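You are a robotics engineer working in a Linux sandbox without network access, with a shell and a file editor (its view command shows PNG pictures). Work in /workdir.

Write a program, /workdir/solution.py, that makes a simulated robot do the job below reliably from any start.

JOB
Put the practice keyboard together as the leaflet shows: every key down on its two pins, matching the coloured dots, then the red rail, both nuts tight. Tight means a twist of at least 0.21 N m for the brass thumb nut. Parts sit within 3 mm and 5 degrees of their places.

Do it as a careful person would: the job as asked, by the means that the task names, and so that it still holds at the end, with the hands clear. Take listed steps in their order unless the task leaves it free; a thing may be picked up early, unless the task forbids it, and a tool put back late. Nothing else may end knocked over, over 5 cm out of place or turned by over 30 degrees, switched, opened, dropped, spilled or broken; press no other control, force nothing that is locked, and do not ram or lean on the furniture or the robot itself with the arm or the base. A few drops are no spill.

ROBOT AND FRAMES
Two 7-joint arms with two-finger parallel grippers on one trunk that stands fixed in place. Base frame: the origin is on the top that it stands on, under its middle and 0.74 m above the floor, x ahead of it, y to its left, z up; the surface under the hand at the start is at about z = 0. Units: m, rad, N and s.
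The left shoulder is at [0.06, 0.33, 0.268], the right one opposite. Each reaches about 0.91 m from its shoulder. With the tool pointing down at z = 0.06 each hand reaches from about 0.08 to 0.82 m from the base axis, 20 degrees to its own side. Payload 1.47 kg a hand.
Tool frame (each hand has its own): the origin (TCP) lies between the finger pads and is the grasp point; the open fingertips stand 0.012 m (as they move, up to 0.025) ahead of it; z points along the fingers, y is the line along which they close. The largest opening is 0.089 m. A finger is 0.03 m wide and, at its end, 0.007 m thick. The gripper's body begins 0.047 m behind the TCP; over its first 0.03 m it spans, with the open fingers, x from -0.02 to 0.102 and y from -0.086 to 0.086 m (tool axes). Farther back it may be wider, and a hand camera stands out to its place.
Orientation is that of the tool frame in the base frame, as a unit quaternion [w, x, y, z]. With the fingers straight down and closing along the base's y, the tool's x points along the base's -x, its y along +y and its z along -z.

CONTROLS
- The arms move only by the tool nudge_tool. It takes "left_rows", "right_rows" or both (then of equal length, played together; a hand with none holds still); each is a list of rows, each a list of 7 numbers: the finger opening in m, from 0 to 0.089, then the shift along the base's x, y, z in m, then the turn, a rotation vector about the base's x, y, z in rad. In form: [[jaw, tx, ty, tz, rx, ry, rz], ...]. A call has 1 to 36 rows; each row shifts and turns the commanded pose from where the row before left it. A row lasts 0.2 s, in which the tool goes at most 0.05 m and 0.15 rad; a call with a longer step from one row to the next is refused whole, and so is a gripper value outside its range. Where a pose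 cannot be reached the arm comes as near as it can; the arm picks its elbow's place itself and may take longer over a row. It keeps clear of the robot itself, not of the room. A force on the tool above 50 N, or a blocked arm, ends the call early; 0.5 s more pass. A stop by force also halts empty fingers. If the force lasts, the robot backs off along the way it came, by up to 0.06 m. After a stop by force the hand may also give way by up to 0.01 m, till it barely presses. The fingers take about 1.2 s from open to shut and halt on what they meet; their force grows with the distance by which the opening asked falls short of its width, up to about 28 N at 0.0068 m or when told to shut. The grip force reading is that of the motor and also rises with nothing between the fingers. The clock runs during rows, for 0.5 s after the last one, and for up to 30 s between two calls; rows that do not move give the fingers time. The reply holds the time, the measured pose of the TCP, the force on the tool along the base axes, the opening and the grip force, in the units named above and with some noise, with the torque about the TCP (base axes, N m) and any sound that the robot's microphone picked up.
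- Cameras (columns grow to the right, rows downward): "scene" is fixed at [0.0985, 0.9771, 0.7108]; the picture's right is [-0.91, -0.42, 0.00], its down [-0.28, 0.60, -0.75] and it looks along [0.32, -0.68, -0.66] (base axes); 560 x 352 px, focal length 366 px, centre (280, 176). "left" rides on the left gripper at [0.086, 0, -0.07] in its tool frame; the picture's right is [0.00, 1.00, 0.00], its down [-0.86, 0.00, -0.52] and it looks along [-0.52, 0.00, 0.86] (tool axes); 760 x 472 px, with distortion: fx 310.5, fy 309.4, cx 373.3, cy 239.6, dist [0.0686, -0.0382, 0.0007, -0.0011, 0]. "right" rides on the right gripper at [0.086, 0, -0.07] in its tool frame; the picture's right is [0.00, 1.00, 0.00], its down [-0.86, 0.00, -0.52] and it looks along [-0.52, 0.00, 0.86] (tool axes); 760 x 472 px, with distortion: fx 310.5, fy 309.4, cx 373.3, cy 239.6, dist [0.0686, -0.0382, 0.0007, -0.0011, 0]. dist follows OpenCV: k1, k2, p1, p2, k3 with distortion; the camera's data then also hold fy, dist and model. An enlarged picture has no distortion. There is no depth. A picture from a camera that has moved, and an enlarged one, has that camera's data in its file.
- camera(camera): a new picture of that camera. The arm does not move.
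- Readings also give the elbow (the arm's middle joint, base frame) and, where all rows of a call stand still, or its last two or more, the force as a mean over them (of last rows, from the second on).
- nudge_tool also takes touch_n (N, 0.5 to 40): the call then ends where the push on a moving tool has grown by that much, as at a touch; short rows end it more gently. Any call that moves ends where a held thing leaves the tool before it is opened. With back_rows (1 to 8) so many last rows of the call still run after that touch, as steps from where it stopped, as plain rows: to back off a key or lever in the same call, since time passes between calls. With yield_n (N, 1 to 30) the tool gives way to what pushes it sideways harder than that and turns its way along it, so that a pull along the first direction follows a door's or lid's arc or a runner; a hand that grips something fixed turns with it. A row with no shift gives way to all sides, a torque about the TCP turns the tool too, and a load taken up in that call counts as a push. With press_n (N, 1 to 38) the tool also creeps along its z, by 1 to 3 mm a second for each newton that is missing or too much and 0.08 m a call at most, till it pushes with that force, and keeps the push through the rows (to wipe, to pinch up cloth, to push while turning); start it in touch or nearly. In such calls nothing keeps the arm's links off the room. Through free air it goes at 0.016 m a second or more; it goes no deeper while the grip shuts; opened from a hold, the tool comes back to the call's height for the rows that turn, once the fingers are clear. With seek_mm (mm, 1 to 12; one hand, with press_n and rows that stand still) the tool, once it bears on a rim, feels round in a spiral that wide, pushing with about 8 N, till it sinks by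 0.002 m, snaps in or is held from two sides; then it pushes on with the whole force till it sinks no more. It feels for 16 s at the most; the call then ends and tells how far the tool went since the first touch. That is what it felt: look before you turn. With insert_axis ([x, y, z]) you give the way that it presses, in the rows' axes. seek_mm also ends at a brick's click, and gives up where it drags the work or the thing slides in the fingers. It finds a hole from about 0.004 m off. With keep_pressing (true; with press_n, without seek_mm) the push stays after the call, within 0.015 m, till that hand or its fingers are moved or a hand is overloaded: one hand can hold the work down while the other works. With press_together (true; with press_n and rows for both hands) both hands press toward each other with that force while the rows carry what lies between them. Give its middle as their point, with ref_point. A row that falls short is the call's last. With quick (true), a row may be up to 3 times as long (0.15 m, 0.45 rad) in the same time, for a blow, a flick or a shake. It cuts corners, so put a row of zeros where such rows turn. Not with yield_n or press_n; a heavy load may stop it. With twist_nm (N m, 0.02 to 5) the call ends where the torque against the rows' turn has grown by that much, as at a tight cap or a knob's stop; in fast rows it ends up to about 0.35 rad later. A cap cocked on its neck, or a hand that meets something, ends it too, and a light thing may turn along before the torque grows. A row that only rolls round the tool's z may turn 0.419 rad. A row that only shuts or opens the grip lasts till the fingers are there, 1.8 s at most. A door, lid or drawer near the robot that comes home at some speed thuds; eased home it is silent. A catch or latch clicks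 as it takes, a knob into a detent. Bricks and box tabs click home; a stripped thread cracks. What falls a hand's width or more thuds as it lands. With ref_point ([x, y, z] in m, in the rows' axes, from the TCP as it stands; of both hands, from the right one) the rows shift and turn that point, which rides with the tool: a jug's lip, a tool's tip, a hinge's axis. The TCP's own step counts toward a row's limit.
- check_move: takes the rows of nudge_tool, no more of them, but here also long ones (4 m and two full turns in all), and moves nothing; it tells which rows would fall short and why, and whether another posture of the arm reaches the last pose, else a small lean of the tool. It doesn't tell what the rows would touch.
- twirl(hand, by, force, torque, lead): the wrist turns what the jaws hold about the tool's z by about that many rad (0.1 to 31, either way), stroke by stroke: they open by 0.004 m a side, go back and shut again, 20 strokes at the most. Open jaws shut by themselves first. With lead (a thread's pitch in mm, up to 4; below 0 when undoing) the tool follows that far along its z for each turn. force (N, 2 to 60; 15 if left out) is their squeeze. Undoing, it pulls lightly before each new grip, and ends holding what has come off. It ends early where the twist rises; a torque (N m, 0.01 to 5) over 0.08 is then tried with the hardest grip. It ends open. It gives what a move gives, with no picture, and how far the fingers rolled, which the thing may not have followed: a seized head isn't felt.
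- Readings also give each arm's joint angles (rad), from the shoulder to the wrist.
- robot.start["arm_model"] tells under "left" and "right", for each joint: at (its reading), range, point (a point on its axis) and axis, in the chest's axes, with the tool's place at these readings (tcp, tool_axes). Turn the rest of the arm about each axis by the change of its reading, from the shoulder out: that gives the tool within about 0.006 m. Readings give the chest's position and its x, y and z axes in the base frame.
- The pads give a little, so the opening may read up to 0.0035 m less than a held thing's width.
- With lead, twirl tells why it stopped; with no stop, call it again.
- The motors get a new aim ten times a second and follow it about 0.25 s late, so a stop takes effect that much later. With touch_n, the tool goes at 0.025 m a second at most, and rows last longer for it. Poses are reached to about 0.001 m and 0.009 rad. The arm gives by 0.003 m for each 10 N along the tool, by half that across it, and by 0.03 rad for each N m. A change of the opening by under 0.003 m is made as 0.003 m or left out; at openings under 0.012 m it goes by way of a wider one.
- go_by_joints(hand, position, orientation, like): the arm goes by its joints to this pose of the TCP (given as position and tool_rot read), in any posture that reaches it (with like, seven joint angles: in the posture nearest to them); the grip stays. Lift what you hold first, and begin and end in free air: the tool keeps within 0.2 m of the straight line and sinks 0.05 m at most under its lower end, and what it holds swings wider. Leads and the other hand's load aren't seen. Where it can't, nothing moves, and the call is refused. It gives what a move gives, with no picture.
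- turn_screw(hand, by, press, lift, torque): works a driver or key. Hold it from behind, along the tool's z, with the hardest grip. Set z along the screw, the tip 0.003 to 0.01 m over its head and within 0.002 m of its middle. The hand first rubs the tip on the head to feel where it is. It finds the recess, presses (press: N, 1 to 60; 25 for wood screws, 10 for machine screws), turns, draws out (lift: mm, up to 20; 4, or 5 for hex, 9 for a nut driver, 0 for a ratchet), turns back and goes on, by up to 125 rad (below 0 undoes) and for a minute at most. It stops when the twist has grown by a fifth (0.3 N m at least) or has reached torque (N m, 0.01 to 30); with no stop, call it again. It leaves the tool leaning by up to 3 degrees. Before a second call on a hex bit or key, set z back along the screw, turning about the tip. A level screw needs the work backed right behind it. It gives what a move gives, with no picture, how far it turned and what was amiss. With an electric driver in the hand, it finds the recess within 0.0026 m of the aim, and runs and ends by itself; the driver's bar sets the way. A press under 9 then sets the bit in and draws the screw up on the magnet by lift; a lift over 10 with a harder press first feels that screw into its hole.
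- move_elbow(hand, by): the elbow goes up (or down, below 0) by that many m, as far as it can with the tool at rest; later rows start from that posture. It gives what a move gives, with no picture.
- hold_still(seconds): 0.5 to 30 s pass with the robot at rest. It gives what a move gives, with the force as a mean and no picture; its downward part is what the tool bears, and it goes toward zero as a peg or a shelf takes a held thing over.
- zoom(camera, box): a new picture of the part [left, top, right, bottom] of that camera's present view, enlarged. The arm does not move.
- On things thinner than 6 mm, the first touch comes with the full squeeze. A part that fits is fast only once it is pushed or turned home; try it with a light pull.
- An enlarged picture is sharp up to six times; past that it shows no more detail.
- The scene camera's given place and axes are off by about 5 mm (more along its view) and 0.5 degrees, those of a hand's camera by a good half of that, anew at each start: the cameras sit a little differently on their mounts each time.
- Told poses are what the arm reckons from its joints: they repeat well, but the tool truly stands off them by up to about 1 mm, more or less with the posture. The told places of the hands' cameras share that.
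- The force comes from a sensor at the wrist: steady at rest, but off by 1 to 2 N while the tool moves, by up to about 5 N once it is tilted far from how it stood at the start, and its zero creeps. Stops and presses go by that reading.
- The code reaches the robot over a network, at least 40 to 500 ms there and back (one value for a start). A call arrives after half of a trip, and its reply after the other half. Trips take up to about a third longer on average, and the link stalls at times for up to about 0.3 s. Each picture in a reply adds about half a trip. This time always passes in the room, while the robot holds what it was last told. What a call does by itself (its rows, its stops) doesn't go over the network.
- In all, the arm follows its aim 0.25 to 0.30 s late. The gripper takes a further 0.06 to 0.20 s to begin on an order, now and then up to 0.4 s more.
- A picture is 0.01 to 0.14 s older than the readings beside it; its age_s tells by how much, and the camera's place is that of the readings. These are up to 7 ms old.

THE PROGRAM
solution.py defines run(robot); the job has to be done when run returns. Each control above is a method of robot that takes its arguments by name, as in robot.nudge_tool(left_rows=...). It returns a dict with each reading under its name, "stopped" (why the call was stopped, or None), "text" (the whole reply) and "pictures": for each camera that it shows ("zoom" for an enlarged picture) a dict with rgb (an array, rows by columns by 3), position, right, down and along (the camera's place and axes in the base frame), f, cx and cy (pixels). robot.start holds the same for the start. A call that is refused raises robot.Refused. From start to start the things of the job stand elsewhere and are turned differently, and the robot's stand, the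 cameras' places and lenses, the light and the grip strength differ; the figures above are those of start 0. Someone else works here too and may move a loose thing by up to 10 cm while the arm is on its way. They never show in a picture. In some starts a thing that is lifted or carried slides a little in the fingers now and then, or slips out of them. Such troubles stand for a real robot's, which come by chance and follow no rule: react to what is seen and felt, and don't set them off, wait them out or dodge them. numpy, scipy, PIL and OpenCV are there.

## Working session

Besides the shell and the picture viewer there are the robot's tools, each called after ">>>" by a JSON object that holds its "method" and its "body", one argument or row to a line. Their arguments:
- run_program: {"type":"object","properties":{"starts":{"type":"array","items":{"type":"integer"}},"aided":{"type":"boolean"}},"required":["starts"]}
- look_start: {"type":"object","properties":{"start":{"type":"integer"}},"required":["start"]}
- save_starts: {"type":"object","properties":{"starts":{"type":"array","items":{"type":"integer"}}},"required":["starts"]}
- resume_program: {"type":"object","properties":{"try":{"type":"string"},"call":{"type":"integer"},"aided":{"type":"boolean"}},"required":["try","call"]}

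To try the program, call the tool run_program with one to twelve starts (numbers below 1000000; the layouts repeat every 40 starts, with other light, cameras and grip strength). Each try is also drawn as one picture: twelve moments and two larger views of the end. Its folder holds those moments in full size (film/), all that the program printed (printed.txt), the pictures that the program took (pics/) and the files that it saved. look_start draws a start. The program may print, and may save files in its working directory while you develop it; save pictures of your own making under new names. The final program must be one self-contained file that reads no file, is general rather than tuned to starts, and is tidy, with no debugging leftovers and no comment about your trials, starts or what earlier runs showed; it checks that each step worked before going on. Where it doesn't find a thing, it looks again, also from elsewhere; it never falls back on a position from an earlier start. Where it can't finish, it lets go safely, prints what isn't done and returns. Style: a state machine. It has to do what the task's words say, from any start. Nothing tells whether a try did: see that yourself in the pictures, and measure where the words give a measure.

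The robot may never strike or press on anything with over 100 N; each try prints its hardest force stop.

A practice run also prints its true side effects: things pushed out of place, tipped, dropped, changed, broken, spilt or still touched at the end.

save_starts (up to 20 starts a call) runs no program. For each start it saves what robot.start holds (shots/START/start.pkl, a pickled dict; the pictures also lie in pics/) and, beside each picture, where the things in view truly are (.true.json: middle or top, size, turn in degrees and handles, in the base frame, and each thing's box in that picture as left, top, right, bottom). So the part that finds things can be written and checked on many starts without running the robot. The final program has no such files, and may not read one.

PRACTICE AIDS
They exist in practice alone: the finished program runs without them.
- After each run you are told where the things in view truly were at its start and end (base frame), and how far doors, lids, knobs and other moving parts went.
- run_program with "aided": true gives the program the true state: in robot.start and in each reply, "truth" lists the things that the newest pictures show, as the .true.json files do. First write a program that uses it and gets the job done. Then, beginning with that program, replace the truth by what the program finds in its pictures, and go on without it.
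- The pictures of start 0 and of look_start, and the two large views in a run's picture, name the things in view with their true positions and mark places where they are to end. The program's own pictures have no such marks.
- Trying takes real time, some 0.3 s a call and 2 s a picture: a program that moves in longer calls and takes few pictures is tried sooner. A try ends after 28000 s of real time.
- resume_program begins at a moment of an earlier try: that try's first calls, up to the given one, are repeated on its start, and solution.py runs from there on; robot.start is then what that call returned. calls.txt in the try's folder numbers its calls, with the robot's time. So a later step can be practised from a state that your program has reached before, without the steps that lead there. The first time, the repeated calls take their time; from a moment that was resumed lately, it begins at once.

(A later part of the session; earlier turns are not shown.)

```bash
cd /workdir && cat src/f_machine.py
```

```text
class Assembly:
    """The state machine. Each state is the method of its name and returns the next state."""

    def __init__(self, robot):
        self.robot = robot
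        self.arms = [Arm(robot, "left"), Arm(robot, "right")]
        self.steps = leaflet()
        self.frame = None       # the frame's pose
        self.loose = []         # sightings of the parts that are not fitted yet
        self.leads = []         # places where a missing part may lie
        self.unfound = Counter()    # the parts that the last survey did not see
        self.viewed = np.zeros(TABLE_CELLS.shape[:2], bool)
        self.bare = np.zeros(TABLE_CELLS.shape[:2], bool)       # where the table's top has been seen
        self.field = None       # the table's cells among which the parts lay at first
        self.foreign = None     # those where other things stand, or the table has ended
        self.arm, self.step, self.plan = self.arms[0], self.steps[0], None
        self.held = None        # the part's pose in the hand, while one is held
        self.screw = None       # the hand's place on a nut that sits on its stud and is not tight yet
        self.placed = False     # whether the step's part has been let go in its seat and awaits its check
        self.failed = []        # hand poses at which a grasp came to nothing
        self.visits = Counter()

    def run(self):
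        state = State.ORIENT
        while state is not State.FINISH and self.visits[state] < MOST_VISITS * (4 if state is State.CHOOSE else 1):
            self.visits[state] += 1
            try:
                state = getattr(self, state.name.lower())()
            except (Halted, self.robot.Refused):
                state = State.RECOVER
        self.finish()

    # ------------------------------------------------------------ what is where

    def needed(self):
        return Counter(step.kind for step in self.steps if not step.fitted)

    def missing(self):
        return self.needed() - Counter(seen.kind for seen in self.loose)

    def screens(self):
        """What stands in the frame and may hide other things."""
        return [(SHAPES[step.kind], self.frame @ step.seat) for step in self.steps if step.fitted]

    def things(self, but=None):
        """The frame and all parts whose places are known, as (shape, pose)."""
        loose = [(SHAPES[seen.kind], seen.pose) for seen in self.loose if seen is not but]
        return [(SHAPES["frame"], self.frame), *self.screens(), *loose]

    def scenery(self):
        """These things, the table and what else stands there, as rows of a point and a material."""
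        other = self.foreign | self.by_robot(0.065)
        columns = (TABLE_CELLS[other][:, None] + grid(0, 0, np.arange(0, CLUTTER_HEIGHT, 0.01))).reshape(-1, 3)
        pieces = [(TABLE_CELLS[~other], MATERIAL_NAMES.index("table")), (columns, MATERIAL_NAMES.index("any"))]
        pieces += [(apply(where, shape.skin[:, :3]), shape.skin[:, 6]) for shape, where in self.things()]
        return np.vstack([np.c_[points, np.broadcast_to(material, len(points))] for points, material in pieces])

    def obstacles(self, but=None):
        """Points on top of these things."""
        return np.vstack([apply(self.frame, PIN_TIPS), *(shape.roof(where) for shape, where in self.things(but))])

    def in_frame(self, points, margin=0.0):
        return (np.abs(apply(inverse(self.frame), points)[..., :2]) - margin < (0.15, 0.113)).all(-1)

    def by_robot(self, radius):
        """The table's cells round the arms' bases and the trunk."""
        return np.linalg.norm(TABLE_CELLS[..., None, :2] - self.arm.posts, axis=-1).min(-1) < radius

    def clutter(self):
        """The cells under whatever else stands on the table."""
        return self.foreign & self.viewed

    def map_table(self):
        """Notes the parts' field, and where no view has shown the table over a broad patch though no part lies there."""
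        points = self.obstacles()
        self.field = within(TABLE_CELLS[..., :2], (0, points[:, 1].min() - 0.02), (FAR_LIMIT, points[:, 1].max() + 0.02))
        unseen = ~self.bare & (ndimage.distance_transform_edt(~on_cells(points)) * CELL > 0.02)
        unseen = ndimage.binary_closing(unseen, np.ones((5, 5)))
        broad = ndimage.binary_propagation(ndimage.binary_opening(unseen, np.ones((8, 8))), mask=unseen)
        self.foreign = (broad | ndimage.binary_closing(broad, np.ones((13, 13)))) & ~self.by_robot(0.18)

    def take_stock(self, view, kinds, centre=None, radius=0.5):
        """Notes the parts of these kinds that a picture shows on the table, and returns them."""
        bare, shown = view.shows_table(TABLE_CELLS)
        self.viewed |= shown
        self.bare |= bare
        eye, nearer = view.camera[:3, 3], 1 - FELT_Z * MM / view.camera[2, 3]
        found = [seen for kind in kinds for seen in detect(view, kind, centre, radius)
                 if believable(seen) and min(arm.polar(seen.pose)[0] for arm in self.arms) < 0.8
                 and not (self.screens() and self.in_frame(eye + nearer * (seen.pose[:3, 3] - eye)))]
        for seen in found:
            def same(other):
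                near = apart(other.pose, seen.pose) < 0.018
                return other.kind == seen.kind and (near or seen.kind not in ("black", "nut"))
            if all(other.merit < seen.merit for other in self.loose if same(other)):
                self.loose = [other for other in self.loose if not same(other)] + [seen]
        return found

    def find_missing(self, views, cells, kinds):
        """The best account that a part of one of these kinds gives of what some pictures show over some cells."""
        scenery = self.scenery()
        remainders = [Remainder(view, scenery) for view in views]
        cells = cells & ~self.by_robot(0.07) & ~ndimage.binary_dilation(self.foreign, iterations=3)
        points = (TABLE_CELLS[cells][:, None] + grid(0, 0, np.arange(0.008, 0.11, 0.008))).reshape(-1, 3)
        found = [find_anyhow(remainders, kind, points[(points[:, 2] < 0.035) | self.in_frame(points, 0.1 * (kind != "nut"))])
                 for kind in kinds]
        for seen in found:
            seen.count *= (cells & on_cells(seen.middle[None])).any()
        return max(found, key=lambda seen: seen.count * max(seen.colour, 0))

    def lose(self, part):
        self.loose = [seen for seen in self.loose if seen is not part]
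        self.leads.append(part.middle)

    def holds_part(self):
        return self.arm.jaw == 0 and self.arm.opening > 0.005

    def see_held(self, view):
        """Measures the part in the fingers; tells whether it was seen there."""
        kind, pads = self.plan.part.kind, backed(self.plan.grasp.hand, -0.02)
        slides = [pads @ pose((x * MM, 0, z * MM), 0, pitch) @ inverse(pads)
                  for x, z, pitch in grid((-14, -7, 0, 7, 14), (-4, 0), (-0.15, 0, 0.15))]
        seen = search(view, kind, view.hand @ self.held, slides, RAIL_IN_HAND if kind == "rail" else IN_HAND)
        found = seen.share > 0.5 and seen.ends > 0.4
        if found:
            self.held = inverse(view.hand) @ seen.pose
        return found

    def see_frame(self, view, screens=()):
        """Measures the frame again; tells whether it was seen at or near its last place."""
        screens = [*self.screens(), *screens]
        seen = search(view, "dots", self.frame, ROUND_ABOUT, STANDING, screens, 0.7)
        found = seen.share > 0.6 and seen.count > 60
        if found:
            self.frame = refit(view, "frame", seen.pose, STANDING, 1.5 * MM, screens).pose
        return found

    def find_frame(self):
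        """Looks for the frame from higher up, in case it has been moved."""
        place = apply(self.frame, (DOTS_X * MM, 0.12 * np.cos(2.0 * sum(self.visits.values())), 0))
        self.arm.travel(self.arm.lookout(place, heading(self.arm.aim), 0.06, 0.45), self.load())
        for seen in detect(self.arm.look(), "dots", self.frame[:2, 3], 0.3)[:1]:
            if believable(seen):
                self.frame = flat(seen.pose)

    def load(self):
        return () if self.held is None else apply(self.held, SHAPES[self.plan.part.kind].corners)

    # ------------------------------------------------------------ planning

    def ways(self, part, arm):
        """Grasps of a part, each with the seat that it serves, if any, and what speaks against it."""
        kind, seat = part.kind, self.step.seat
        places = () if part.astray else fitting_places(kind)
        for along in places:
            against = abs(along - places[0])
            if kind == "nut":
                for yaw in np.arange(16) * np.pi / 8:
                    yield side_grasp(kind, 0, 0, yaw), seat @ pose(yaw=arm.side * np.pi / 2 - heading(self.frame) - yaw), 0
            elif kind == "rail":
                for turn in (0, np.pi):
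                    yield side_grasp(kind, along), seat @ pose(yaw=turn), against
                    yield side_grasp(kind, -along, 0, np.pi), seat @ pose(yaw=turn), against
            else:
                yield side_grasp(kind, along), seat, against
        if kind == "nut":
            yield from ((grasp, None, 1 + against) for grasp, against in turning_grasps(part.pose))
            return
        for quarter in (0, 1, -1, 2):
            if (part.pose @ pose(roll=quarter * np.pi / 2))[2, 2] < 0.55:
                continue
            for along, yaw, pitch in itertools.product(moving_places(kind), (0, np.pi), (0, 0.25, -0.25, 0.5, -0.5)):
                against = 1 + 3 * abs(along) + abs(pitch) + 0.5 * abs(quarter)
                yield side_grasp(kind, along, quarter, yaw, pitch), None, against
        if part.middle[2] < 0.03 and not self.in_frame(part.middle):
            others = np.vstack([self.obstacles(part), TABLE_CELLS[self.foreign | self.by_robot(POST_RADIUS)]])
            yield from ((push, None, 3 + against) for push, against in pushes(part, others))

    def plans(self, part, arm):
        """The ways to take a part that are in an arm's reach, with their costs."""
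        points = np.vstack([self.obstacles(part), TABLE_CELLS[::2, ::2].reshape(-1, 3) - (0, 0, 0.003)])
        points, clutter = (points[np.linalg.norm(points[:, :2] - part.middle[:2], axis=1) < 0.26]
                           for points in (points, TABLE_CELLS[self.clutter()] + (0, 0, CLUTTER_HEIGHT)))
        usual = (0.009, 0.006, 0.003) if part.astray else (0.006, 0.002) if part.kind == "nut" else (0.0035, 0.002)
        for grasp, seat, cost in self.ways(part, arm):
            hand = part.pose @ grasp.hand
            margins, way = (usual, [hand]) if grasp.width else ((0,), line(hand, pose(grasp.stroke) @ hand, 0.02) + [hand])
            reach = onward = np.linalg.norm(apply(hand, WRIST)[:2] - arm.shoulder)
            if seat is not None:
                pick, place = arm.polar(hand), arm.polar(self.frame @ seat @ grasp.hand)
                onward = place[0]
                cost += 0.02 * abs(pick[2] - place[2]) + 0.02 * abs(place[2] - np.pi)
                if arm.too_far(self.frame @ seat @ grasp.hand):
                    continue
            if reach < NEAREST or hand[2, 2] < 0.6 or arm.too_far(hand) or arm.too_far(backed(hand, HOVER)):
                continue
            cost += max(reach, onward) + 2 * max(0.26 - reach, 0) + 2 * (1 - hand[2, 2]) + 100 * arm.intrusion(hand)
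            cost += 2 * sum(apart(other, hand) < 0.009 and np.trace(inverse(other) @ hand) > 3.97 for other in self.failed)
            for margin in margins:
                room = min(gripper_clearance(there, grasp.width + 2 * margin, points) for there in way)
                if room > 0.002:
                    break
            cost += 20 * max(0.006 - room, 0) + 1500 * min(max(0.0005 - room, 0), 0.004) + 100 * (margins[0] - margin)
            cost += 150 * min(max(-gripper_clearance(hand, grasp.width + 2 * margin, clutter), 0), 0.02)
            yield Plan(cost, part, arm, grasp, grasp.width + 2 * margin, seat)

    def best_plan(self, parts, arms):
        """The cheapest plan that an arm can carry out; that arm is given the room for it."""
        plans = [plan for part in parts for arm in arms for plan in self.plans(part, arm)]
        for plan in sorted(plans, key=lambda plan: plan.cost)[:40]:
            self.use(plan.arm)
            from_posts = np.linalg.norm(plan.arm.posts - plan.hand[:2, 3], axis=1).min()
            easy = from_posts > 0.27 and plan.arm.polar(plan.hand)[0] < 0.6 and plan.hand[2, 2] > 0.99
            if easy or plan.arm.can_reach(plan.hand):
                return plan
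        return None

    def free_spot(self, hand):
        """A pose on the table for the held part, with room round it and in easy reach of the hand that holds it so."""
        free = self.field & self.bare & ~on_cells(self.obstacles()) & ~self.by_robot(POST_RADIUS)
        room = ndimage.distance_transform_edt(np.pad(free, 1))[1:-1, 1:-1] * CELL
        room = np.minimum(room, ndimage.distance_transform_edt(~self.clutter()) * CELL / 3)
        fitter = min(self.arms, key=lambda other: other.polar(self.frame @ self.step.seat)[0])
        places, spots = TABLE_CELLS[::2, ::2].reshape(-1, 3), []
        gripper = apply(hand, MM * np.array(grid((-112, -70), (-25, 25), 63) + grid((-15, 15), (-30, 30), -25)))
        outline = np.vstack([SHAPES[self.plan.part.kind].corners, gripper[gripper[:, 2] < 0.09]])
        for yaw in heading(self.frame) + np.arange(12) * np.pi / 6:
            turned = pose(yaw=yaw)
            under = (places[:, None] + apply(turned, outline) - TABLE_CELLS[0, 0]) / CELL
            least = ndimage.map_coordinates(room, [under[..., 0], under[..., 1]], order=0).min(1)
            cost = 30 * np.maximum(0.03 - least, 0) + 0.03 * abs(wrap(yaw - heading(self.frame)))
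            cost += 0.3 * np.linalg.norm(places[:, :2] - self.frame[:2, 3], axis=1)
            for user, wrist in ((self.arm, apply(turned @ hand, WRIST)), (fitter, np.zeros(3))):
                reach = np.linalg.norm((places + wrist)[:, :2] - user.shoulder, axis=1)
                from_posts = np.linalg.norm((places + wrist)[:, None, :2] - user.posts, axis=-1).min(1)
                cost += 20 * np.maximum(np.abs(reach - 0.44) - 0.19, 0) + 20 * np.maximum(0.21 - from_posts, 0)
            spots.append((cost.min(), pose(places[cost.argmin()], yaw)))
        return min(spots, key=lambda spot: spot[0])[1]

    def release_pose(self):
        """The held part's pose in the frame as it is let go."""
        if self.step.kind == "nut":
            return raised(self.plan.seat, 0.004)
        return self.plan.seat if self.step.kind == "rail" else key_release(self.step, self.held)

    # ------------------------------------------------------------ small actions

    def park(self, arm):
        parked = pose((0.25, 0.62 * arm.side, HIGH), 1.3 * arm.side)
        if np.linalg.norm(arm.aim[:3, 3] - parked[:3, 3]) > 0.02:
            arm.rise_to(HIGH - 0.1)
            arm.unwind()
            arm.rise_to(HIGH)
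< truncated lines 254-367 >
...None)
        if step is None:
            return State.FINISH
        if step is not self.step:
            self.step, self.visits, self.failed = step, Counter(), []
        self.arm.rise_to(CARRY_HEIGHT)
        self.unfound &= self.missing()
        if self.missing() and self.leads:
            return State.HUNT
        self.leads = []
        if self.missing() - self.unfound:
            return State.SURVEY
        astray = sorted((seen for seen in self.loose if seen.astray), key=lambda seen: -seen.middle[2])
        for parts in [*([seen] for seen in astray), [seen for seen in self.loose if seen.kind == step.kind]]:
            plan = self.best_plan(parts, self.arms)
            if plan is not None:
                first = self.adopt(plan)
                return first if plan.part.astray else State.LOCATE
        return State.SURVEY

    def hunt(self):
        """Looks round a place where a missing part may lie, any way up and on top of anything.

        A fallen part that is found off the pictures' middle, or is small, gets a second and closer look.
        """
        place = self.leads.pop()
        views = self.circle(place, 0.13, 0.35)
        self.examine(views, place)
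        for seen in self.loose:
            off = np.linalg.norm((seen.middle - place)[:2])
            if seen.astray and off < 0.3 and (off > 0.07 or seen.kind == "nut"):
                closer = self.circle(seen.middle, *((0.11, 0.24) if seen.kind == "nut" else (0.13, 0.33)))
                self.examine(views + closer, seen.middle)
                break
        return State.CHOOSE

    def locate(self):
        """Looks at the chosen part and its neighbours from close by, and from elsewhere if it is not there."""
        arm, expected = self.arm, self.plan.part
        arm.jaw = OPEN
        arm.unwind()
        self.loose.remove(expected)
        yaw = heading(self.plan.hand) + 0.6 * np.sin(2.0 * self.visits[State.HUNT])
        for turn, back, height in ((0, 0.06, 0.26), (0.8, 0.1, 0.45)):
            arm.follow(arm.route(arm.lookout(expected.pose[:3, 3], yaw + turn, back, height)))
            view = arm.look()
            found = self.take_stock(view, [expected.kind], expected.pose[:2, 3], 0.28)
            if self.missing()[expected.kind]:
                found += filter(None, [confirm_upright([view], expected)])
            near = [seen for seen in found if apart(seen.pose, expected.pose) < 0.02]
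            if near or not self.missing()[expected.kind]:
                break
        if not near:
            self.leads.append(expected.middle)
            return State.CHOOSE
        part = near[0]
        self.loose = [seen for seen in self.loose if seen.kind != part.kind or apart(seen.pose, part.pose) > 0.018]
        for other in self.loose:
            if apart(other.pose, part.pose) < 0.25 and not other.astray:
                seen = refit(view, other.kind, flat(other.pose), reach=7 * MM)
                if seen.share > 0.6 and seen.count > 40:
                    other.pose = seen.pose
        self.loose.append(part)
        plan = self.best_plan([part], [arm])
        return State.CHOOSE if plan is None else self.adopt(plan)

    def push(self):
        """Pushes a part that the fingers cannot get round out into the open, where it is looked for afresh."""
        arm, plan = self.arm, self.plan
        arm.unwind()
        self.failed.append(plan.hand)
        if self.close_on_part():
            arm.feel(pose(plan.grasp.stroke) @ arm.aim)
            plan.part.pose = pose(plan.grasp.stroke) @ plan.part.pose
        self.lose(plan.part)
        arm.withdraw()
        return State.CHOOSE

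    def grasp(self):
        """Grips the part. One that is missed more than once is looked for afresh."""
        arm, plan = self.arm, self.plan
        arm.unwind()
        self.failed.append(plan.hand)
        holding = self.close_on_part() and arm.opening > 0.008
        as_planned = abs(arm.opening - plan.grasp.width) < 0.004
        if not holding or not (as_planned or plan.part.astray):
            arm.grip(max(arm.opening + 0.004 * (arm.jaw == 0), plan.opening))
            arm.withdraw()
            if plan.part.astray or len(self.failed) > 1:
                self.lose(plan.part)
            return State.CHOOSE
        self.failed.pop()
        self.loose.remove(plan.part)
        self.held = inverse(plan.grasp.hand)
        if plan.seat is not None:
            return State.CARRY
        return State.HANDOVER if plan.grasp.quarter and as_planned else State.SHIFT

    def close_on_part(self):
        """Goes down to the part, checks its place once more if it is to be fitted, and shuts the fingers."""
        arm, plan = self.arm, self.plan
        hover = backed(plan.hand, HOVER)
        arm.jaw = plan.opening
        arm.travel(raised(hover, max(CARRY_HEIGHT - hover[2, 3], 0.04)))
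        if arm.feel(hover) > 0.002:
            return False
        if plan.seat is not None:
            seen = refit(arm.look(), plan.part.kind, flat(plan.part.pose), reach=3 * MM)
            if seen.share < 0.5 or seen.colour < 0.2 or seen.ends < 0.4 or apart(seen.pose, plan.part.pose) > 0.004:
                return False
            plan.part.pose = flat(seen.pose)
        if arm.feel(plan.hand) > (0.004 if plan.part.astray else 0.002):
            return False
        arm.grip(0)
        return True

    def handover(self):
        """Rights a toppled part by a quarter turn: it is held out aslant, and the other hand takes it by its next face."""
        giver, plan, given = self.arm, self.plan, self.plan.grasp
        taker = next(arm for arm in self.arms if arm is not giver)
        way = -np.copysign(1, given.along)
        quarter = given.quarter - np.sign(given.quarter)
        taken = side_grasp(plan.part.kind, given.along + 0.11 * way, quarter, np.pi * (way > 0))
        between = pose(roll=-(given.quarter + taken.quarter) * np.pi / 4) @ pose((-(given.along + taken.along) / 2, 0, 0))
        where = max((pose(MEETING, yaw) @ between for yaw in (0, np.pi)),
                    key=lambda option: (option @ given.hand)[1, 2] * giver.side)
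        self.lift()
        giver.travel(where @ given.hand, self.load())
        taker.jaw = taken.width + 0.035
        taker.travel(backed(where @ taken.hand, 0.09))
        if taker.feel(where @ taken.hand) < 0.004:
            taker.grip(0)
        passed = taker.jaw == 0 and abs(taker.opening - taken.width) < 0.005
        if passed:
            self.arm, self.held, plan.arm, plan.grasp = taker, inverse(taken.hand), taker, taken
        free = giver if passed else taker
        free.grip(free.opening + 0.025)
        free.withdraw(0.09)
        self.use(self.arm)
        return State.HANDOVER if passed and taken.quarter else State.SHIFT

    def shift(self):
        """Sets the part down at a free spot. Unless it is then sure to stand upright, it is looked for afresh."""
        arm, kind, grasp = self.arm, self.plan.part.kind, self.plan.grasp
        lying = raised(grasp.lying, -apply(grasp.lying, SHAPES[kind].skin[:, :3])[:, 2].min())
        spot = self.free_spot(lying @ grasp.hand)
        self.lift()
        arm.travel(raised(spot @ lying @ grasp.hand, 0.12), self.load())
        sure = lying[2, 2] > 0.99 and abs(arm.opening - grasp.width) < 0.004
        sure = sure and not (kind == "nut" and self.plan.part.astray) and self.see_held(arm.look())
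        arm.feel(raised(spot @ lying, -0.001) @ inverse(self.held))
        self.let_go()
        self.loose.append(Sighting(kind, spot))
        if not sure:
            self.lose(self.loose[-1])
        arm.withdraw()
        return State.CHOOSE

    def carry(self):
        """Brings the part over the frame and measures both in one picture."""
        arm, kind, again = self.arm, self.step.kind, self.visits[State.CARRY] - 1
        hand = self.plan.seat @ self.plan.grasp.hand
        place = (-0.04, 0.6 * hand[1, 3] + 0.03 * np.sin(2.0 * again), 0.27)
        self.lift()
        arm.travel(self.frame @ camera_over(place, heading(hand), 0.4), self.load())
        view = arm.look()
        if not self.holds_part() or not self.see_held(view):
            return State.RECOVER
        if not self.see_frame(view, [(SHAPES[kind], view.hand @ self.held)]) and again % 3 < 2:
            self.find_frame()
            return State.CARRY
        return State.LOWER

    def lower(self):
        """Lowers the part on its pins or studs, feeling round over their tips where the fit is close."""
        arm, kind, again = self.arm, self.step.kind, self.visits[State.LOWER] - 1
        goal = self.release_pose()
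        tips = (STUD_TIP_Z if kind in ("rail", "nut") else PIN_TIP_Z) * MM - goal[2, 3]
        snags, radius, lean, ends = [(tips - 0.004, tips + 0.002)], again % 5 * 0.45 * MM, 0, [(0, 0, 0)]
        if kind == "rail":
            snags, radius = [(tips - 0.007, tips + 0.005)], 0.7 * MM + radius / 2
            lean, ends = -0.03 * np.sign(self.plan.grasp.along), grid((-STUD_Y * MM, STUD_Y * MM), 0, 0)
        elif kind == "nut":
            radius = 0
        else:
            snags, ends = snags + [(0, 0.007)], grid((-0.105, 0), 0, 0)
        top = snags[0][1]
        arm.move(self.frame @ raised(goal, top + 0.004) @ pose(pitch=lean) @ inverse(self.held))
        if not self.see_held(arm.look()):
            return State.RECOVER
        goal = self.release_pose()
        way = [self.frame @ part @ inverse(self.held) for part in descent(goal, top, snags, radius, lean)]
        if kind != "nut":
            arm.follow(way, touch_n=TOUCH + 2 * (radius > 0))
        elif arm.feel(way[-1], 0.001, 9) > 0.0035 and not arm.seek():
            return State.RECOVER
        view = arm.look()
        if not self.holds_part():
            return State.RECOVER
        seen = self.see_held(view)
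        self.short = short = (apply(inverse(self.frame) @ view.hand @ self.held, ends) - apply(goal, ends))[:, 2].max()
        if not seen or short > (0.005 if kind == "rail" else 0.003 if kind != "nut" else 0.004):
            arm.move(raised(arm.aim, top + 0.01), 0.01)
            return State.SHIFT if again % 5 == 4 else State.CARRY
        if kind == "nut":
            self.screw = pose((arm.aim @ self.held)[:3, 3] + (0, 0, self.plan.grasp.hand[2, 3]))
            return State.TIGHTEN
        return State.RELEASE

    def tighten(self):
        """Screws the nut down stroke by stroke, till two strokes in a row end at the twist asked for."""
        arm, lowest = self.arm, self.step.seat[2, 3] + self.plan.grasp.hand[2, 3]
        bearing = arm.polar(self.screw)[1] + 0.15 * arm.side
        yaws = np.linspace(*sorted((bearing, 1.75 * arm.side), reverse=True), 20)
        if self.held is None:
            arm.jaw = self.plan.opening
            arm.travel(raised(self.screw @ pose(yaw=yaws[0]), 0.04))
            arm.feel(self.screw @ pose(yaw=yaws[0]))
        stops = 0
        for stroke in range(MOST_STROKES):
            self.let_go()
            arm.move(self.screw @ pose(yaw=yaws[0]))
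            arm.grip(0)
            if abs(arm.opening - self.plan.grasp.width) > 0.004:
                self.leads.append(self.screw[:3, 3])
                self.screw = None
                return State.RECOVER
            sunk = np.minimum(PITCH * (yaws[0] - yaws) / (2 * np.pi), max(self.screw[2, 3] - lowest, 0))
            way = [self.screw @ pose((0, 0, -z), yaw) for yaw, z in zip(yaws[1:], sunk[1:])]
            arm.follow(way, twist_nm=TIGHT if stroke < 0.75 * MOST_STROKES else JUST_TIGHT)
            self.screw = raised(self.screw, -np.interp(-heading(arm.hand), -yaws, sunk))
            stops = stops + 1 if "torque" in (arm.reply["stopped"] or "") else 0
            if stops == 2:
                return State.RELEASE
        self.let_go()
        return State.FINISH

    def release(self):
        self.placed = True
        self.let_go()
        self.arm.withdraw()
        return State.INSPECT

    def inspect(self):
        """Looks whether the part lies in its seat. If three views do not show it there, it is fitted anew."""
        arm, step, again = self.arm, self.step, (self.visits[State.INSPECT] - 1) % 3
        y = step.seat[1, 3]
        aside = 0.4 * y if step.kind in ("rail", "nut") else y - np.copysign(0.11, y)
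        yaw = heading(self.plan.seat @ self.plan.grasp.hand) + (0, 0.4, -0.4)[again]
        arm.rise_to(0.14)
        arm.travel(self.frame @ camera_over((-0.045, aside, 0.27 + 0.02 * again), yaw, 0.4))
        view = arm.look()
        framed = self.see_frame(view, [(SHAPES[step.kind], self.frame @ step.seat)])
        seat = self.frame @ step.seat
        seen = refit(view, step.kind, seat, SEATED, screens=self.screens())
        points = SHAPES[step.kind].corners
        self.off = off = apply(inverse(seat) @ seen.pose, points) - points
        down = off[:, 2].max() < (0.002 if step.kind == "nut" else 0.0045)
        step.fitted = seen.share > 0.6 and seen.colour > 0.12 and down and np.abs(off[:, :2]).max() < 0.003
        if not step.fitted and not framed:
            self.find_frame()
        if not step.fitted and (again < 2 or not framed):
            return State.INSPECT
        self.placed = False
        if step.fitted:
            self.screw = None
            return State.CHOOSE
        self.leads.append(seat[:3, 3])
        return State.CHOOSE if self.screw is None else State.TIGHTEN

    def recover(self):
        """After a move that was stopped or a part that is not where it was: backs off and takes stock."""
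        arm = self.arm
        arm.grip(arm.jaw)
        if self.held is not None and not self.holds_part():
            self.leads.append(apply(arm.hand @ self.held, SHAPES[self.plan.part.kind].middle))
            self.held = None
        if self.held is None:
            arm.grip(min(max(arm.opening + 0.004, 0.015), OPEN))
        arm.follow(line(arm.aim, raised(arm.aim, max(CARRY_HEIGHT - arm.aim[2, 3], 0.03)), 0.02))
        self.use(arm)
        arm.unwind(self.load())
        if self.held is not None:
            return State.SHIFT if self.plan.seat is None or self.visits[State.RECOVER] % 2 == 0 else State.CARRY
        if self.placed:
            return State.INSPECT
        if self.screw is not None:
            return State.TIGHTEN
        if not all(arm.calibrated for arm in self.arms):
            return State.ORIENT
        return State.SURVEY if self.field is None else State.CHOOSE

    def finish(self):
        """Puts down what is still held, takes the hands away and tells what is not done."""
        try:
            if self.held is not None and self.holds_part():
                self.shift()
            for arm in self.arms:
                self.park(arm)
        except (Halted, self.robot.Refused):
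            print("A hand could not be moved clear.")
        for step in self.steps:
            if not step.fitted:
                print(f"Not done: {step.name}")


def run(robot):
    Assembly(robot).run()
```

```bash
cd /workdir && sed -n 245,372p src/f_machine.py
```

```text
    # ------------------------------------------------------------ small actions

    def park(self, arm):
        parked = pose((0.25, 0.62 * arm.side, HIGH), 1.3 * arm.side)
        if np.linalg.norm(arm.aim[:3, 3] - parked[:3, 3]) > 0.02:
            arm.rise_to(HIGH - 0.1)
            arm.unwind()
            arm.rise_to(HIGH)
            arm.travel(parked)

    def use(self, arm):
        """Makes room for one arm by parking the other at its own side."""
        for self.arm in self.arms:
            if self.arm is not arm:
                self.park(self.arm)
        self.arm = arm

    def let_go(self):
        self.held = None
        self.arm.grip(self.arm.opening + 0.006)

    def adopt(self, plan):
        """Returns the state that begins to carry out a plan."""
        self.plan = plan
        return State.GRASP if plan.grasp.width else State.PUSH

    def lift(self):
        """Takes the held part straight up, till all of it is clear of the things on the table."""
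        lowest = apply(self.arm.aim, self.load())[:, 2].min()
        self.arm.rise_to(max(CARRY_HEIGHT, self.arm.aim[2, 3] + 0.11 - lowest))

    def panorama(self):
        """Yields pictures of the whole table, each time from slightly different places."""
        aside = 0.03 * np.sin(2.0 * (self.visits[State.ORIENT] + self.visits[State.SURVEY] - 1))
        for arm in self.arms:
            arm.jaw = OPEN
            arm.rise_to(HIGH)
        for arm in sorted(self.arms, key=lambda arm: arm is not self.arm):
            self.use(arm)
            arm.unwind()
            for x, y, yaw in LOOKOUTS:
                arm.follow(arm.route(camera_over((x + abs(aside), (y + aside) * arm.side, 0.46), yaw * arm.side, 0.3)))
                yield arm.look()

    def circle(self, place, back, height):
        """Pictures of a place from four sides."""
        self.use(min(self.arms, key=lambda arm: abs(np.linalg.norm(place[:2] - arm.shoulder) - 0.42)))
        arm, views = self.arm, []
        arm.jaw = OPEN
        arm.unwind()
        turns = 0.7 + 0.25 * np.sin(2.0 * self.visits[State.HUNT]) + np.arange(4) * 1.45
        for turn in turns[::-1] if arm.polar(arm.aim)[2] > np.pi else turns:
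            arm.follow(arm.route(arm.lookout(place, arm.polar(pose(place))[1] + turn * arm.side, back, height)))
            views.append(arm.look())
        return views

    def examine(self, views, place):
        """Settles what lies round a place, from several pictures of it."""
        near = [seen for seen in self.loose if np.linalg.norm((seen.middle - place)[:2]) < 0.2]
        self.loose = [seen for seen in self.loose if seen not in near]
        self.loose += filter(None, (confirm_upright(views, seen) for seen in near))
        cells = np.linalg.norm((TABLE_CELLS - place)[..., :2], axis=-1) < 0.22
        while self.missing():
            seen = self.find_missing(views, cells, self.missing())
            if seen.colour < BORNE_OUT * (1 + (seen.kind == "nut")) or seen.count < 0.07 * len(SHAPES[seen.kind].skin):
                break
            self.loose.append(confirm_upright(views, seen) or seen)

    # ------------------------------------------------------------ states

    def orient(self):
        """Looks for the frame, by its row of coloured dots."""
        for view in self.panorama():
            for seen in filter(believable, detect(view, "dots")):
                self.frame = flat(seen.pose)
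                return State.CALIBRATE
        return State.ORIENT

    def calibrate(self):
        """Finds how each camera sits on its hand, from the frame seen under several turns."""
        for arm in self.arms:
            if arm.calibrated:
                continue
            self.use(arm)
            arm.unwind()
            views, frames = [], []
            for x, y, z, yaw, tilt in STUDY:
                arm.follow(arm.route(pose(self.frame[:3, 3]) @ camera_over((x, y * arm.side, z), yaw * arm.side, tilt)))
                view = arm.look()
                seen = search(view, "frame", flat(self.frame), ROUND_ABOUT, LYING, enough=0.72)
                if seen.share > 0.6:
                    self.frame = refit(view, "frame", seen.pose).pose
                    views.append(view)
                    frames.append(self.frame)
            if len(views) < 4:
                return State.ORIENT
            mount_error, frame, share = find_mount_error(views, frames)
            if share < 0.6:
                return State.ORIENT
            arm.mount_error, arm.calibrated, self.frame = mount_error, True, frame
        return State.SURVEY

    def survey(self):
        """Looks over the whole table for the loose parts."""
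        self.loose, views = [], []
        for view in self.panorama():
            views.append(view)
            self.take_stock(view, self.needed())
        found, self.loose = sorted(self.loose, key=lambda seen: -seen.share * seen.colour), []
        for seen in found:
            if self.missing()[seen.kind]:
                self.loose.append(seen)
        if self.field is None:
            self.map_table()
        self.unfound = self.missing()
        traces = [self.find_missing(views, self.viewed, [kind]) for kind in self.unfound]
        self.leads = [trace.middle for trace in traces if trace.count > 0]
        return State.CHOOSE

    def choose(self):
        """Takes the leaflet's next step, and settles the part and the arm for it. Fallen parts are seen to first."""
        step = next((step for step in self.steps if not step.fitted), None)
        if step is None:
            return State.FINISH
        if step is not self.step:
            self.step, self.visits, self.failed = step, Counter(), []
        self.arm.rise_to(CARRY_HEIGHT)
```

```bash
cd /workdir && cat src/d_arm.py && cat src/e_job.py
```

```text
# ---------------------------------------------------------------- moving

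OPEN = 0.089
TOUCH = 4.0             # N
ROW_SHIFT, ROW_TURN, MOST_ROWS = 0.048, 0.145, 36
LEAST_WRIST = -0.6      # the wrist's turn from the arm's bearing lies within one circle from here
ARM_LENGTH, WRIST_HEIGHT, WRIST_OFFSET = 0.632, 0.247, 0.076    # shoulder to wrist; wrist above and beside the TCP
CAMERA_PLACE = np.array([-0.086, 0, 0.07])
HAND_OUTLINE = MM * np.vstack([grid((-105, 40), (-50, 50), 50), grid(0, (-86, 86), 50), grid(0, 0, -25),
                               ring(50, 130), ring(65, 230)])
USUAL_JOINTS = [0.6, -0.6, -0.2, 2.3, -0.1, 1.4]    # all but the last
HIGH = 0.37             # above everything on the table
POST_RADIUS = 0.095     # kept round the arms' bases and the trunk
FAR_LIMIT = 0.52        # beyond this x, the hand goes no farther out than a move's ends lie


def camera_over(place, yaw, tilt):
    """The hand pose that puts the camera at a place; a tilt of 0.54 looks straight down."""
    return pose(place, yaw, tilt) @ pose(-CAMERA_PLACE)


def backed(hand, distance):
    return hand @ pose((0, 0, distance))


def step_between(a, b):
    return np.r_[b[:3, 3] - a[:3, 3], Rotation.from_matrix(b[:3, :3] @ a[:3, :3].T).as_rotvec()]


def stepped(start, step):
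    out = twist(step)
    out[:3, :3], out[:3, 3] = out[:3, :3] @ start[:3, :3], start[:3, 3] + step[:3]
    return out


def line(start, end, pace=ROW_SHIFT):
    """Poses straight from one to another, a row and `pace` apart at most."""
    step = step_between(start, end)
    count = int(max(np.linalg.norm(step[:3]) / pace, np.linalg.norm(step[3:]) / (ROW_TURN + 0.004))) + 1
    return [stepped(start, step * k / count) for k in range(1, count + 1)]


class Halted(Exception):
    """A move through free air did not get to its end."""


class Arm:
    """One arm with its gripper and camera. `aim` is the hand pose last commanded."""

    def __init__(self, robot, name):
        self.robot, self.name, self.reply = robot, name, robot.start
        self.side = 1 if name == "left" else -1
        shoulders = {hand: np.add(model["point"][0], robot.start["chest position"])[:2]
                     for hand, model in robot.start["arm_model"].items() if hand in ("left", "right")}
        self.shoulder, self.shoulder_height = shoulders[name], robot.start["chest position"][2]
        self.posts = np.array([*shoulders.values(), robot.start["chest position"][:2]])
        self.aim, self.jaw = self.hand, OPEN
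        self.mount_error, self.calibrated = np.zeros(6), False

    def reading(self, name):
        return np.array(self.reply[f"{self.name}_{name}"], float)

    @property
    def hand(self):
        tool = np.eye(4)
        tool[:3, :3] = Rotation.from_quat(np.roll(self.reading("tool_rot"), -1)).as_matrix()
        tool[:3, 3] = self.reading("position")
        return tool @ TOOL_TO_HAND

    @property
    def opening(self):
        return float(self.reading("gripper_width"))

    def look(self):
        picture = self.robot.camera(camera=self.name)["pictures"][self.name]
        return View(picture, self.hand, self.opening, self.mount_error)

    def rows(self, poses):
        return [[self.jaw, *map(float, step_between(a, b))] for a, b in zip([self.aim, *poses], poses)]

    def follow(self, poses, **options):
        """Goes through hand poses, a row each; tells whether the hand got to the last."""
        rows = self.rows([each for a, b in zip([self.aim, *poses], [*poses, poses[-1]]) for each in line(a, b, 0.0495)])
        for first in range(0, len(rows), MOST_ROWS):
            self.reply = self.robot.nudge_tool(**{f"{self.name}_rows": rows[first:first + MOST_ROWS]}, **options)
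            if self.reply["stopped"]:
                break
        miss = step_between(poses[-1], self.hand)
        arrived = not self.reply["stopped"] and np.linalg.norm(miss[:3]) < 0.003 and np.linalg.norm(miss[3:]) < 0.03
        self.aim = stepped(poses[-1], 0.25 * miss) if arrived else self.hand
        return arrived

    def grip(self, opening):
        self.jaw = float(opening)
        self.follow([self.aim])

    def move(self, target, pace=ROW_SHIFT):
        if not self.follow(line(self.aim, target, pace)):
            raise Halted

    def feel(self, target, pace=0.0025, force=TOUCH):
        """Goes slowly toward a pose till something is touched; returns by how much it fell short."""
        way = line(self.aim, target, pace)
        self.follow(way[:-6][1::2] + way[-6:], touch_n=force)
        return np.linalg.norm(self.hand[:3, 3] - target[:3, 3])

    def seek(self):
        """Presses the held part on the rim that it bears on, and feels round; tells whether it sank in."""
        self.reply = self.robot.nudge_tool(**{f"{self.name}_rows": self.rows([self.aim] * 5)}, press_n=5, seek_mm=3)
        self.aim = self.hand
        return bool(self.reply["stopped"])

    def withdraw(self, distance=0.04):
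        self.move(self.drawn_in(backed(self.aim, distance)), 0.015)

    def rise_to(self, height, pace=ROW_SHIFT):
        if self.aim[2, 3] < height - 0.003:
            self.move(self.drawn_in(raised(self.aim, height - self.aim[2, 3])), pace)

    def unwind(self, load=()):
        """Takes the arm back to its usual posture, if its shoulder has wound up over many moves."""
        joints = self.reading("joint angles")
        if abs(joints[0] - USUAL_JOINTS[0]) < 1.3 and abs(joints[2]) < 1.15:
            return
        wrist = np.clip(self.polar(self.aim)[2], 0.5, 5)
        usual = self.from_polar((0.29, -0.3 * self.side, wrist, HIGH, 0, 0))
        self.follow(line(self.aim, self.drawn_in(raised(self.aim, max(HIGH - 0.1 - self.aim[2, 3], 0)))))
        self.follow(self.route(usual, load))
        turn = np.roll(Rotation.from_matrix((usual @ TOOL_TO_HAND)[:3, :3]).as_quat(), 1)
        self.reply = self.robot.go_by_joints(hand=self.name, position=usual[:3, 3].tolist(), orientation=turn.tolist(),
                                             like=[*USUAL_JOINTS, float(wrist - np.pi)])
        self.aim = self.hand

    def polar(self, hand):
        """A hand pose as reach and bearing from the shoulder, wrist turn, height, pitch and roll."""
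        away = hand[:2, 3] - self.shoulder
        bearing = np.arctan2(away[1], away[0])
        yaw, pitch, roll = Rotation.from_matrix(hand[:3, :3]).as_euler("ZYX")
        wrist = (self.side * (yaw - bearing) - LEAST_WRIST) % (2 * np.pi) + LEAST_WRIST
        return np.array([np.linalg.norm(away), bearing, wrist, hand[2, 3], pitch, roll])

    def from_polar(self, polar):
        reach, bearing, wrist, height, pitch, roll = polar
        place = self.shoulder + reach * np.array([np.cos(bearing), np.sin(bearing)])
        return pose((*place, height), bearing + self.side * wrist, pitch, roll)

    def too_far(self, hand):
        x, y, z = apply(inverse(hand), (*self.shoulder, self.shoulder_height))
        return np.hypot(np.hypot(x, y) - WRIST_OFFSET, z - WRIST_HEIGHT) > ARM_LENGTH

    def drawn_in(self, hand):
        """A hand pose, brought as much nearer to the shoulder as the arm's length demands."""
        inward = pose((*0.004 * unit(self.shoulder - hand[:2, 3]), 0))
        for _ in range(100):
            if not self.too_far(hand):
                break
            hand = inward @ hand
        return hand

    def intrusion(self, hand, body=HAND_OUTLINE, far=1.0):
        """How deep the hand comes into the room kept round the posts, or beyond `far` along x."""
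        points = apply(hand, body)
        into_post = POST_RADIUS - np.linalg.norm(points[:, None, :2] - self.posts, axis=-1).min(-1)
        beyond = (points[:, 0] - far) * (points[:, 2] < 0.3)
        return max((into_post * (points[:, 2] < 0.42)).max(), beyond.max(), 0)

    def lookout(self, place, yaw, back, height):
        """A hand pose from which the camera looks at a place on the table, as near to the wish as the room allows."""
        def candidate(turn, farther):
            tilt = 0.54 - np.arctan2(back + farther, height)
            hand = pose((*place[:2], 0), yaw + turn) @ camera_over((-back - farther, 0, height), 0, tilt)
            reach, _, wrist = self.polar(hand)[:3]
            awkward = self.intrusion(hand, far=FAR_LIMIT + 0.02) + max(0.24 - reach, 0)
            awkward += apart(hand, self.drawn_in(hand)) + 0.02 * (wrist < 0.1 or wrist > 5.4)
            return 0.06 * abs(turn) + abs(farther) + 10 * awkward, hand

        options = itertools.product(np.arange(-6, 6) * np.pi / 6, (0, 0.06, 0.12, 0.18))
        return min((candidate(*option) for option in options), key=lambda entry: entry[0])[1]

    def sweep(self, corners):
        """Hand poses, a row apart, through corners given in polar form."""
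        poses = []
        for a, b in zip(corners, corners[1:]):
            reach, bearing, wrist, height, pitch, roll = b - a
            way = np.linalg.norm([reach, bearing * max(a[0], b[0]), height])
            turn = np.linalg.norm([bearing + self.side * wrist, abs(pitch) + abs(roll)])
            count = int(max(way / ROW_SHIFT, turn / ROW_TURN, abs(wrist) / (1.5 * ROW_TURN))) + 1
            poses += [self.from_polar(a + (b - a) * k / count) for k in range(1, count + 1)]
        return poses

    def route(self, target, load=()):
        """A way to a pose that keeps the hand and its load off the robot and the far side of the table."""
        target = self.drawn_in(target)
        start, end = self.polar(self.aim), self.polar(target)
        by_joint = self.reading("joint angles")[6] + np.pi - 0.2
        start[2] = by_joint + wrap(start[2] - by_joint)
        routes = [self.sweep([start, end])]
        for x, y in itertools.product((0.26, 0.32, 0.38), np.linspace(self.aim[1, 3], target[1, 3], 4)):
            turning = []
            for hand, corner in ((self.aim, start), (target, end)):
                there = self.polar(pose((x, y, max(start[3], end[3])), heading(hand)))
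                there[2] = np.clip(corner[2] + wrap(there[2] - corner[2]), LEAST_WRIST, LEAST_WRIST + 2 * np.pi)
                turning.append(there)
            if 0.22 < turning[0][0] < 0.66:
                routes.append(self.sweep([start, *turning, end]))
        body = np.vstack([HAND_OUTLINE, np.reshape(load, (-1, 3))])
        far = max(FAR_LIMIT, apply(self.aim, body)[:, 0].max(), apply(target, body)[:, 0].max())
        return min(routes, key=lambda way: len(way) + 1e5 * sum(self.intrusion(hand, body, far) ** 2 for hand in way))

    def travel(self, target, load=()):
        if not self.follow(self.route(target, load)):
            raise Halted

    def can_reach(self, target):
        """Whether the arm gets down to a pose and up again."""
        way = self.route(raised(backed(target, 0.05), 0.08))
        way = way[(len(way) - 1) % 3::3] + [backed(target, 0.05), target, raised(target, 0.13)]
        reply = self.robot.check_move(**{f"{self.name}_rows": self.rows(way[-MOST_ROWS:])})
        return "every row is in reach" in reply


# ---------------------------------------------------------------- the job

@dataclass
class Step:
    """One line of the leaflet: a kind of part and its pose in the frame when it is in place."""
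    name: str
    kind: str
    seat: np.ndarray
    fitted: bool = False


def leaflet():
    def at(x, y, z, yaw=0.0):
        return pose(np.array([x, y, z]) * MM, yaw)

    steps = [Step(f"white key {note}", note, at(WHITE_PIN_X, y, FELT_Z)) for note, y in zip(NOTES, WHITE_Y)]
    steps += [Step(f"black key {k + 1}", "black", at(BLACK_PIN_X, y, FELT_Z)) for k, y in enumerate(BLACK_Y)]
    steps.append(Step("red rail", "rail", at(STUD_X, 0, CHEEK_Z, np.pi / 2)))
    steps += [Step(f"thumb nut {k + 1}", "nut", at(STUD_X, y, CHEEK_Z + 14)) for k, y in enumerate((STUD_Y, -STUD_Y))]
    return steps


def fitting_places(kind):
    """Where along a part it is gripped to be put in its seat, the best place first.

    Keys are held behind the balance pins and clear of the studs.
    """
    if kind in ("rail", "nut"):
        return np.arange(-15, -80, -15) * MM if kind == "rail" else np.zeros(1)
    in_frame = np.array([55, 60] if kind in (NOTES[0], NOTES[-1]) else [55, 65, 75, 85])
    return (in_frame - (BLACK_PIN_X if kind == "black" else WHITE_PIN_X)) * MM


def moving_places(kind):
    """Where along a key or the rail it can be gripped just to move it."""
    ends = SHAPES[kind].corners[:, 0]
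    return np.linspace(ends.min() + 0.008, ends.max() - 0.008, 18)


@dataclass
class Grasp:
    """A way to hold a part, or to push it with the shut fingers."""
    hand: np.ndarray        # in the part's own frame
    width: float
    lying: np.ndarray = None    # how the part is turned when this hand sets it down
    along: float = 0.0
    quarter: int = 0
    stroke: np.ndarray = None   # of a push, in the base frame


def side_grasp(kind, along, quarter=0, yaw=0.0, pitch=0.0):
    """The grasp at a place along a part, from above its top or some quarter turns round its length."""
    face, skin = pose(roll=quarter * np.pi / 2), SHAPES[kind].skin[:, :3]
    section = apply(inverse(face), skin[np.abs(skin[:, 0] - along) < 0.016])
    (_, left, bottom), (_, right, top) = section.min(0), section.max(0)
    depth = {"rail": 0.009, "nut": 0.011}.get(kind, 0.008)
    tips = bottom + np.clip(top - bottom - depth, 0.003 + 0.015 * abs(np.sin(pitch)), 0.012)
    hand = backed(face @ pose((along, (left + right) / 2, tips), yaw, pitch), fingertip(right - left))
    return Grasp(hand, right - left, inverse(face), along, quarter)


def turning_grasps(nut):
    """Grasps across the wheel of a nut that lies at a pose, each with what speaks against it.

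    The hand leans one way as it takes the nut and the other way as it sets it down, and so
    turns it toward upright. It may lean less toward its camera's side than away from it.
    """
    tilt, width = np.arccos(np.clip(nut[2, 2], -1, 1)), 2 * WHEEL_RADIUS * MM
    ground = apply(nut, SHAPES["nut"].skin[:, :3])[:, 2].min()
    wheel = apply(nut, (0, 0, 0.011))
    wheel[2] = max(wheel[2], ground + 0.008)
    yaws = np.arange(16) * np.pi / 8 if np.sin(tilt) < 0.3 else [np.arctan2(nut[1, 2], nut[0, 2])]
    for yaw, (flip, back, forth), off in itertools.product(yaws, ((0, -0.52, 0.78), (np.pi, -0.78, 0.52)), range(-9, 10, 3)):
        for lean in np.linspace(back, forth, 6):
            tips = pose(wheel, yaw, lean) @ pose((-off * MM, 0, -0.0035))
            if apply(tips, grid((-0.015, 0.015), 0, 0))[:, 2].min() > ground + 0.001:
                left = max(tilt - (lean - back), 0)
                hand = inverse(nut) @ backed(tips @ pose(yaw=flip), fingertip(width))
                lying = pose(pitch=left - tilt) @ pose(yaw=-yaw) @ pose(-nut[:3, 3]) @ nut
                yield Grasp(hand, width, lying), 2 * left + 0.02 * abs(off)


def pushes(part, others):
    """Pushes that drive a hemmed-in part lengthwise, till its far end stands free of some points on other things."""
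    half = np.ptp(SHAPES[part.kind].corners[:, 0]) / 2
    for way in (0, np.pi):
        track = pose((*part.middle[:2], 0), heading(part.pose) + way)
        ahead = apply(inverse(track), others)[:, :2] - (half, 0)
        free = [far for far in np.arange(0.04, 0.15, 0.01)
                if not within(ahead, (far - 0.04, -0.035), (far + 0.02, 0.035)).any()]
        stances = grid((-np.pi / 2, np.pi / 2), (0, 0.3, -0.3), np.arange(-14, 15, 7) * MM)
        for far, (yaw, lean, aside) in itertools.product(free[:1], stances):
            tips = track @ pose((-half - 0.024, aside, 0.004 + 0.015 * abs(np.sin(lean))), yaw, lean)
            hand = inverse(part.pose) @ backed(tips, fingertip(0))
            yield Grasp(hand, 0, stroke=(far + 0.01) * track[:3, 0]), far + abs(lean) + 20 * abs(aside)


def gripper_clearance(hand, opening, points):
    """How far the gripper stays from the nearest of some points on other things."""
    inner = opening / 2 / MM
    solids = np.array([     # x from, x to, |y| from, |y| to, lowest z: pads, their backs, links, body, camera
        (-15.5, 15.5, inner, inner + 7.3, -25), (-9, 9, inner, inner + 14, -16.5), (-14, 14, inner, inner + 18, 13),
        (-9, 9, inner, inner + 26, 18), (-9, 9, inner, inner + 38, 26), (-9, 9, inner, inner + 60, 32),
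        (-31, 26, 0, 52, 46), (-112, -70, 0, 25, 63)]) * MM
    x, y, z = apply(inverse(hand), points).T[:, :, None]
    outside = np.maximum.reduce([solids[:, 0] - x, x - solids[:, 1], solids[:, 2] - abs(y), abs(y) - solids[:, 3],
                                 solids[:, 4] - z])
    return float(outside.min(initial=0.05))


@dataclass
class Plan:
    """One way to move a part, to its seat or else to a free spot on the table."""
    cost: float
    part: Sighting
    arm: Arm
    grasp: Grasp
    opening: float
    seat: np.ndarray = None     # in the frame

    @property
    def hand(self):
        return self.part.pose @ self.grasp.hand


# Camera places for the left arm, mirrored for the right: over the table (x, y, yaw),
# and about the frame's middle (x, y, z, yaw, tilt).
LOOKOUTS = [(0.42, 0.13, 0.0), (0.18, 0.09, -0.5), (0.27, 0.28, 0.0), (0.26, 0.47, 0.65), (0.33, 0.5, 1.5)]
STUDY = [(-0.02, 0, 0.27, 0, 0.5), (-0.13, 0.09, 0.27, -0.5, 0.3), (-0.14, 0, 0.22, 0, 0.05),
         (-0.13, -0.09, 0.27, 0.6, 0.3), (0, -0.08, 0.25, 1.57, 0.4), (-0.02, -0.1, 0.2, 1.57, 0),
         (0.04, -0.05, 0.29, 2.5, 0.4)]
CARRY_HEIGHT, HOVER = 0.17, 0.05
MEETING = (0.33, 0, 0.17)   # where one hand passes a part to the other
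NEAREST = 0.17          # the wrist's least reach from the shoulder
WRIST = (0, 0, 0.15)

# Spreads for the fits. The pads keep a part parallel to themselves.
IN_HAND = (0.002, 0.001, 0.001, 1e-5, 0.03, 0.008)
RAIL_IN_HAND = (0.002, 0.001, 0.0005, 1e-5, 0.03, 1e-5)
STANDING = (0.003, 0.003, 0.0005, 0.001, 0.001, 0.01)
SEATED = (0.001, 0.0003, 0.003, 0.003, 0.03, 0.003)
ROUND_ABOUT = [pose((x * MM, y * MM, 0)) for x, y, _ in grid((-9, 0, 9), (-9, 0, 9), 0)]

BORNE_OUT = 0.15        # least share of a fallen part that the pictures have to bear out; twice that of a nut
TIGHT, JUST_TIGHT = 0.27, 0.23      # N m; the second is for fingers that slip on the knurl. The job asks for 0.21
PITCH = 0.001
MOST_STROKES, MOST_VISITS = 45, 14

CELL = 0.005
TABLE_CELLS = np.stack(np.meshgrid(np.arange(0, 0.65, CELL), np.arange(-0.85, 0.9, CELL), 0, indexing="ij"), -1)[:, :, 0]
CLUTTER_HEIGHT = 0.12   # assumed for whatever else stands on the table


def believable(seen):
    return seen.share > 0.7 and seen.colour > (1.25 - seen.share if seen.kind == "nut" else 0.6) and seen.count >= 25


def confirm_upright(views, part):
    """The part as the best of some pictures shows it standing on the table, if one does.

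    A fallen nut looks much the same upside down, but then the pictures disagree on its place.
    """
    middle = SHAPES[part.kind].middle
    if part.pose[2, 2] < {"rail": -1, "nut": -0.96}.get(part.kind, 0.9) or part.middle[2] > middle[2] + 0.008:
        return None
    guess = pose((*part.middle[:2], 0), heading(part.pose)) @ pose((-middle[0], -middle[1], 0))
    fits = [refit(view, part.kind, guess, reach=7 * MM) for view in views]
    fits = [seen for seen in fits if believable(seen) and seen.share > 0.7 + 0.15 * (part.astray and part.kind != "nut")]
    if part.astray and part.kind == "nut":
        gaps = [apart(a.pose, b.pose) for a, b in itertools.combinations(fits, 2)]
        if not gaps or np.median(gaps) > 1.8 * MM:
            return None
    return max(fits, key=lambda seen: seen.merit, default=None)


def on_cells(points):
    """The table's cells that lie under some points."""
    covered = np.zeros(TABLE_CELLS.shape[:2], bool)
    cells = np.rint((points - TABLE_CELLS[0, 0])[:, :2] / CELL).astype(int)
    covered[tuple(cells[((cells >= 0) & (cells < covered.shape)).all(1)].T)] = True
    return covered


def key_release(step, held):
    """A key's pose in the frame as it is let go.

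    The fingers have to stay above the neighbours, so the key is tilted nose down
    till its front pin has entered as well; it slides the rest down its pins.
    """
    black = step.kind == "black"
    beside = CHEEK_Z if step.kind in (NOTES[0], NOTES[-1]) else FELT_Z + 20
    front = ((BLACK_FRONT_X - BLACK_PIN_X) if black else (WHITE_FRONT_X - WHITE_PIN_X)) * MM
    tip = apply(inverse(held), [-0.015, 0, -fingertip(0)])
    nose = (FELT_Z + 3.5) * MM
    tilt = np.clip(((beside + 1) * MM - tip[2] - nose) / (tip[0] - front), 0, 0.1)
    return pose(step.seat[:3, 3] + (0, 0, nose - FELT_Z * MM - front * tilt), 0, -tilt)


def descent(goal, height, snags, radius, lean=0.0):
    """A part's poses on its way down to a goal, from a height above it.

    Within the ranges of height where it may snag on a tip, it creeps and circles by `radius`.
    It leans lengthwise for most of the way, so that one end meets its tip before the other.
    """
    way = []
    while height > 0:
        circling = radius and any(low < height <= high for low, high in snags)
        phase = len(way) * np.pi / 3
        circle = radius * circling * np.array([np.cos(phase), np.sin(phase), 0, 0, 0, 5.5 * np.sin(1.4 * phase)])
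        way.append(raised(goal, height) @ twist(circle) @ pose(pitch=lean * min(height / 0.012, 1)))
        creep = 0.3 * MM if circling else 4 * MM
        height = max([height - creep] + [high for _, high in snags if high < height])
    return way + [goal]


class State(Enum):
    ORIENT = auto()
    CALIBRATE = auto()
    SURVEY = auto()
    CHOOSE = auto()
    HUNT = auto()
    LOCATE = auto()
    PUSH = auto()
    GRASP = auto()
    HANDOVER = auto()
    SHIFT = auto()
    CARRY = auto()
    LOWER = auto()
    TIGHTEN = auto()
    RELEASE = auto()
    INSPECT = auto()
    RECOVER = auto()
    FINISH = auto()
```

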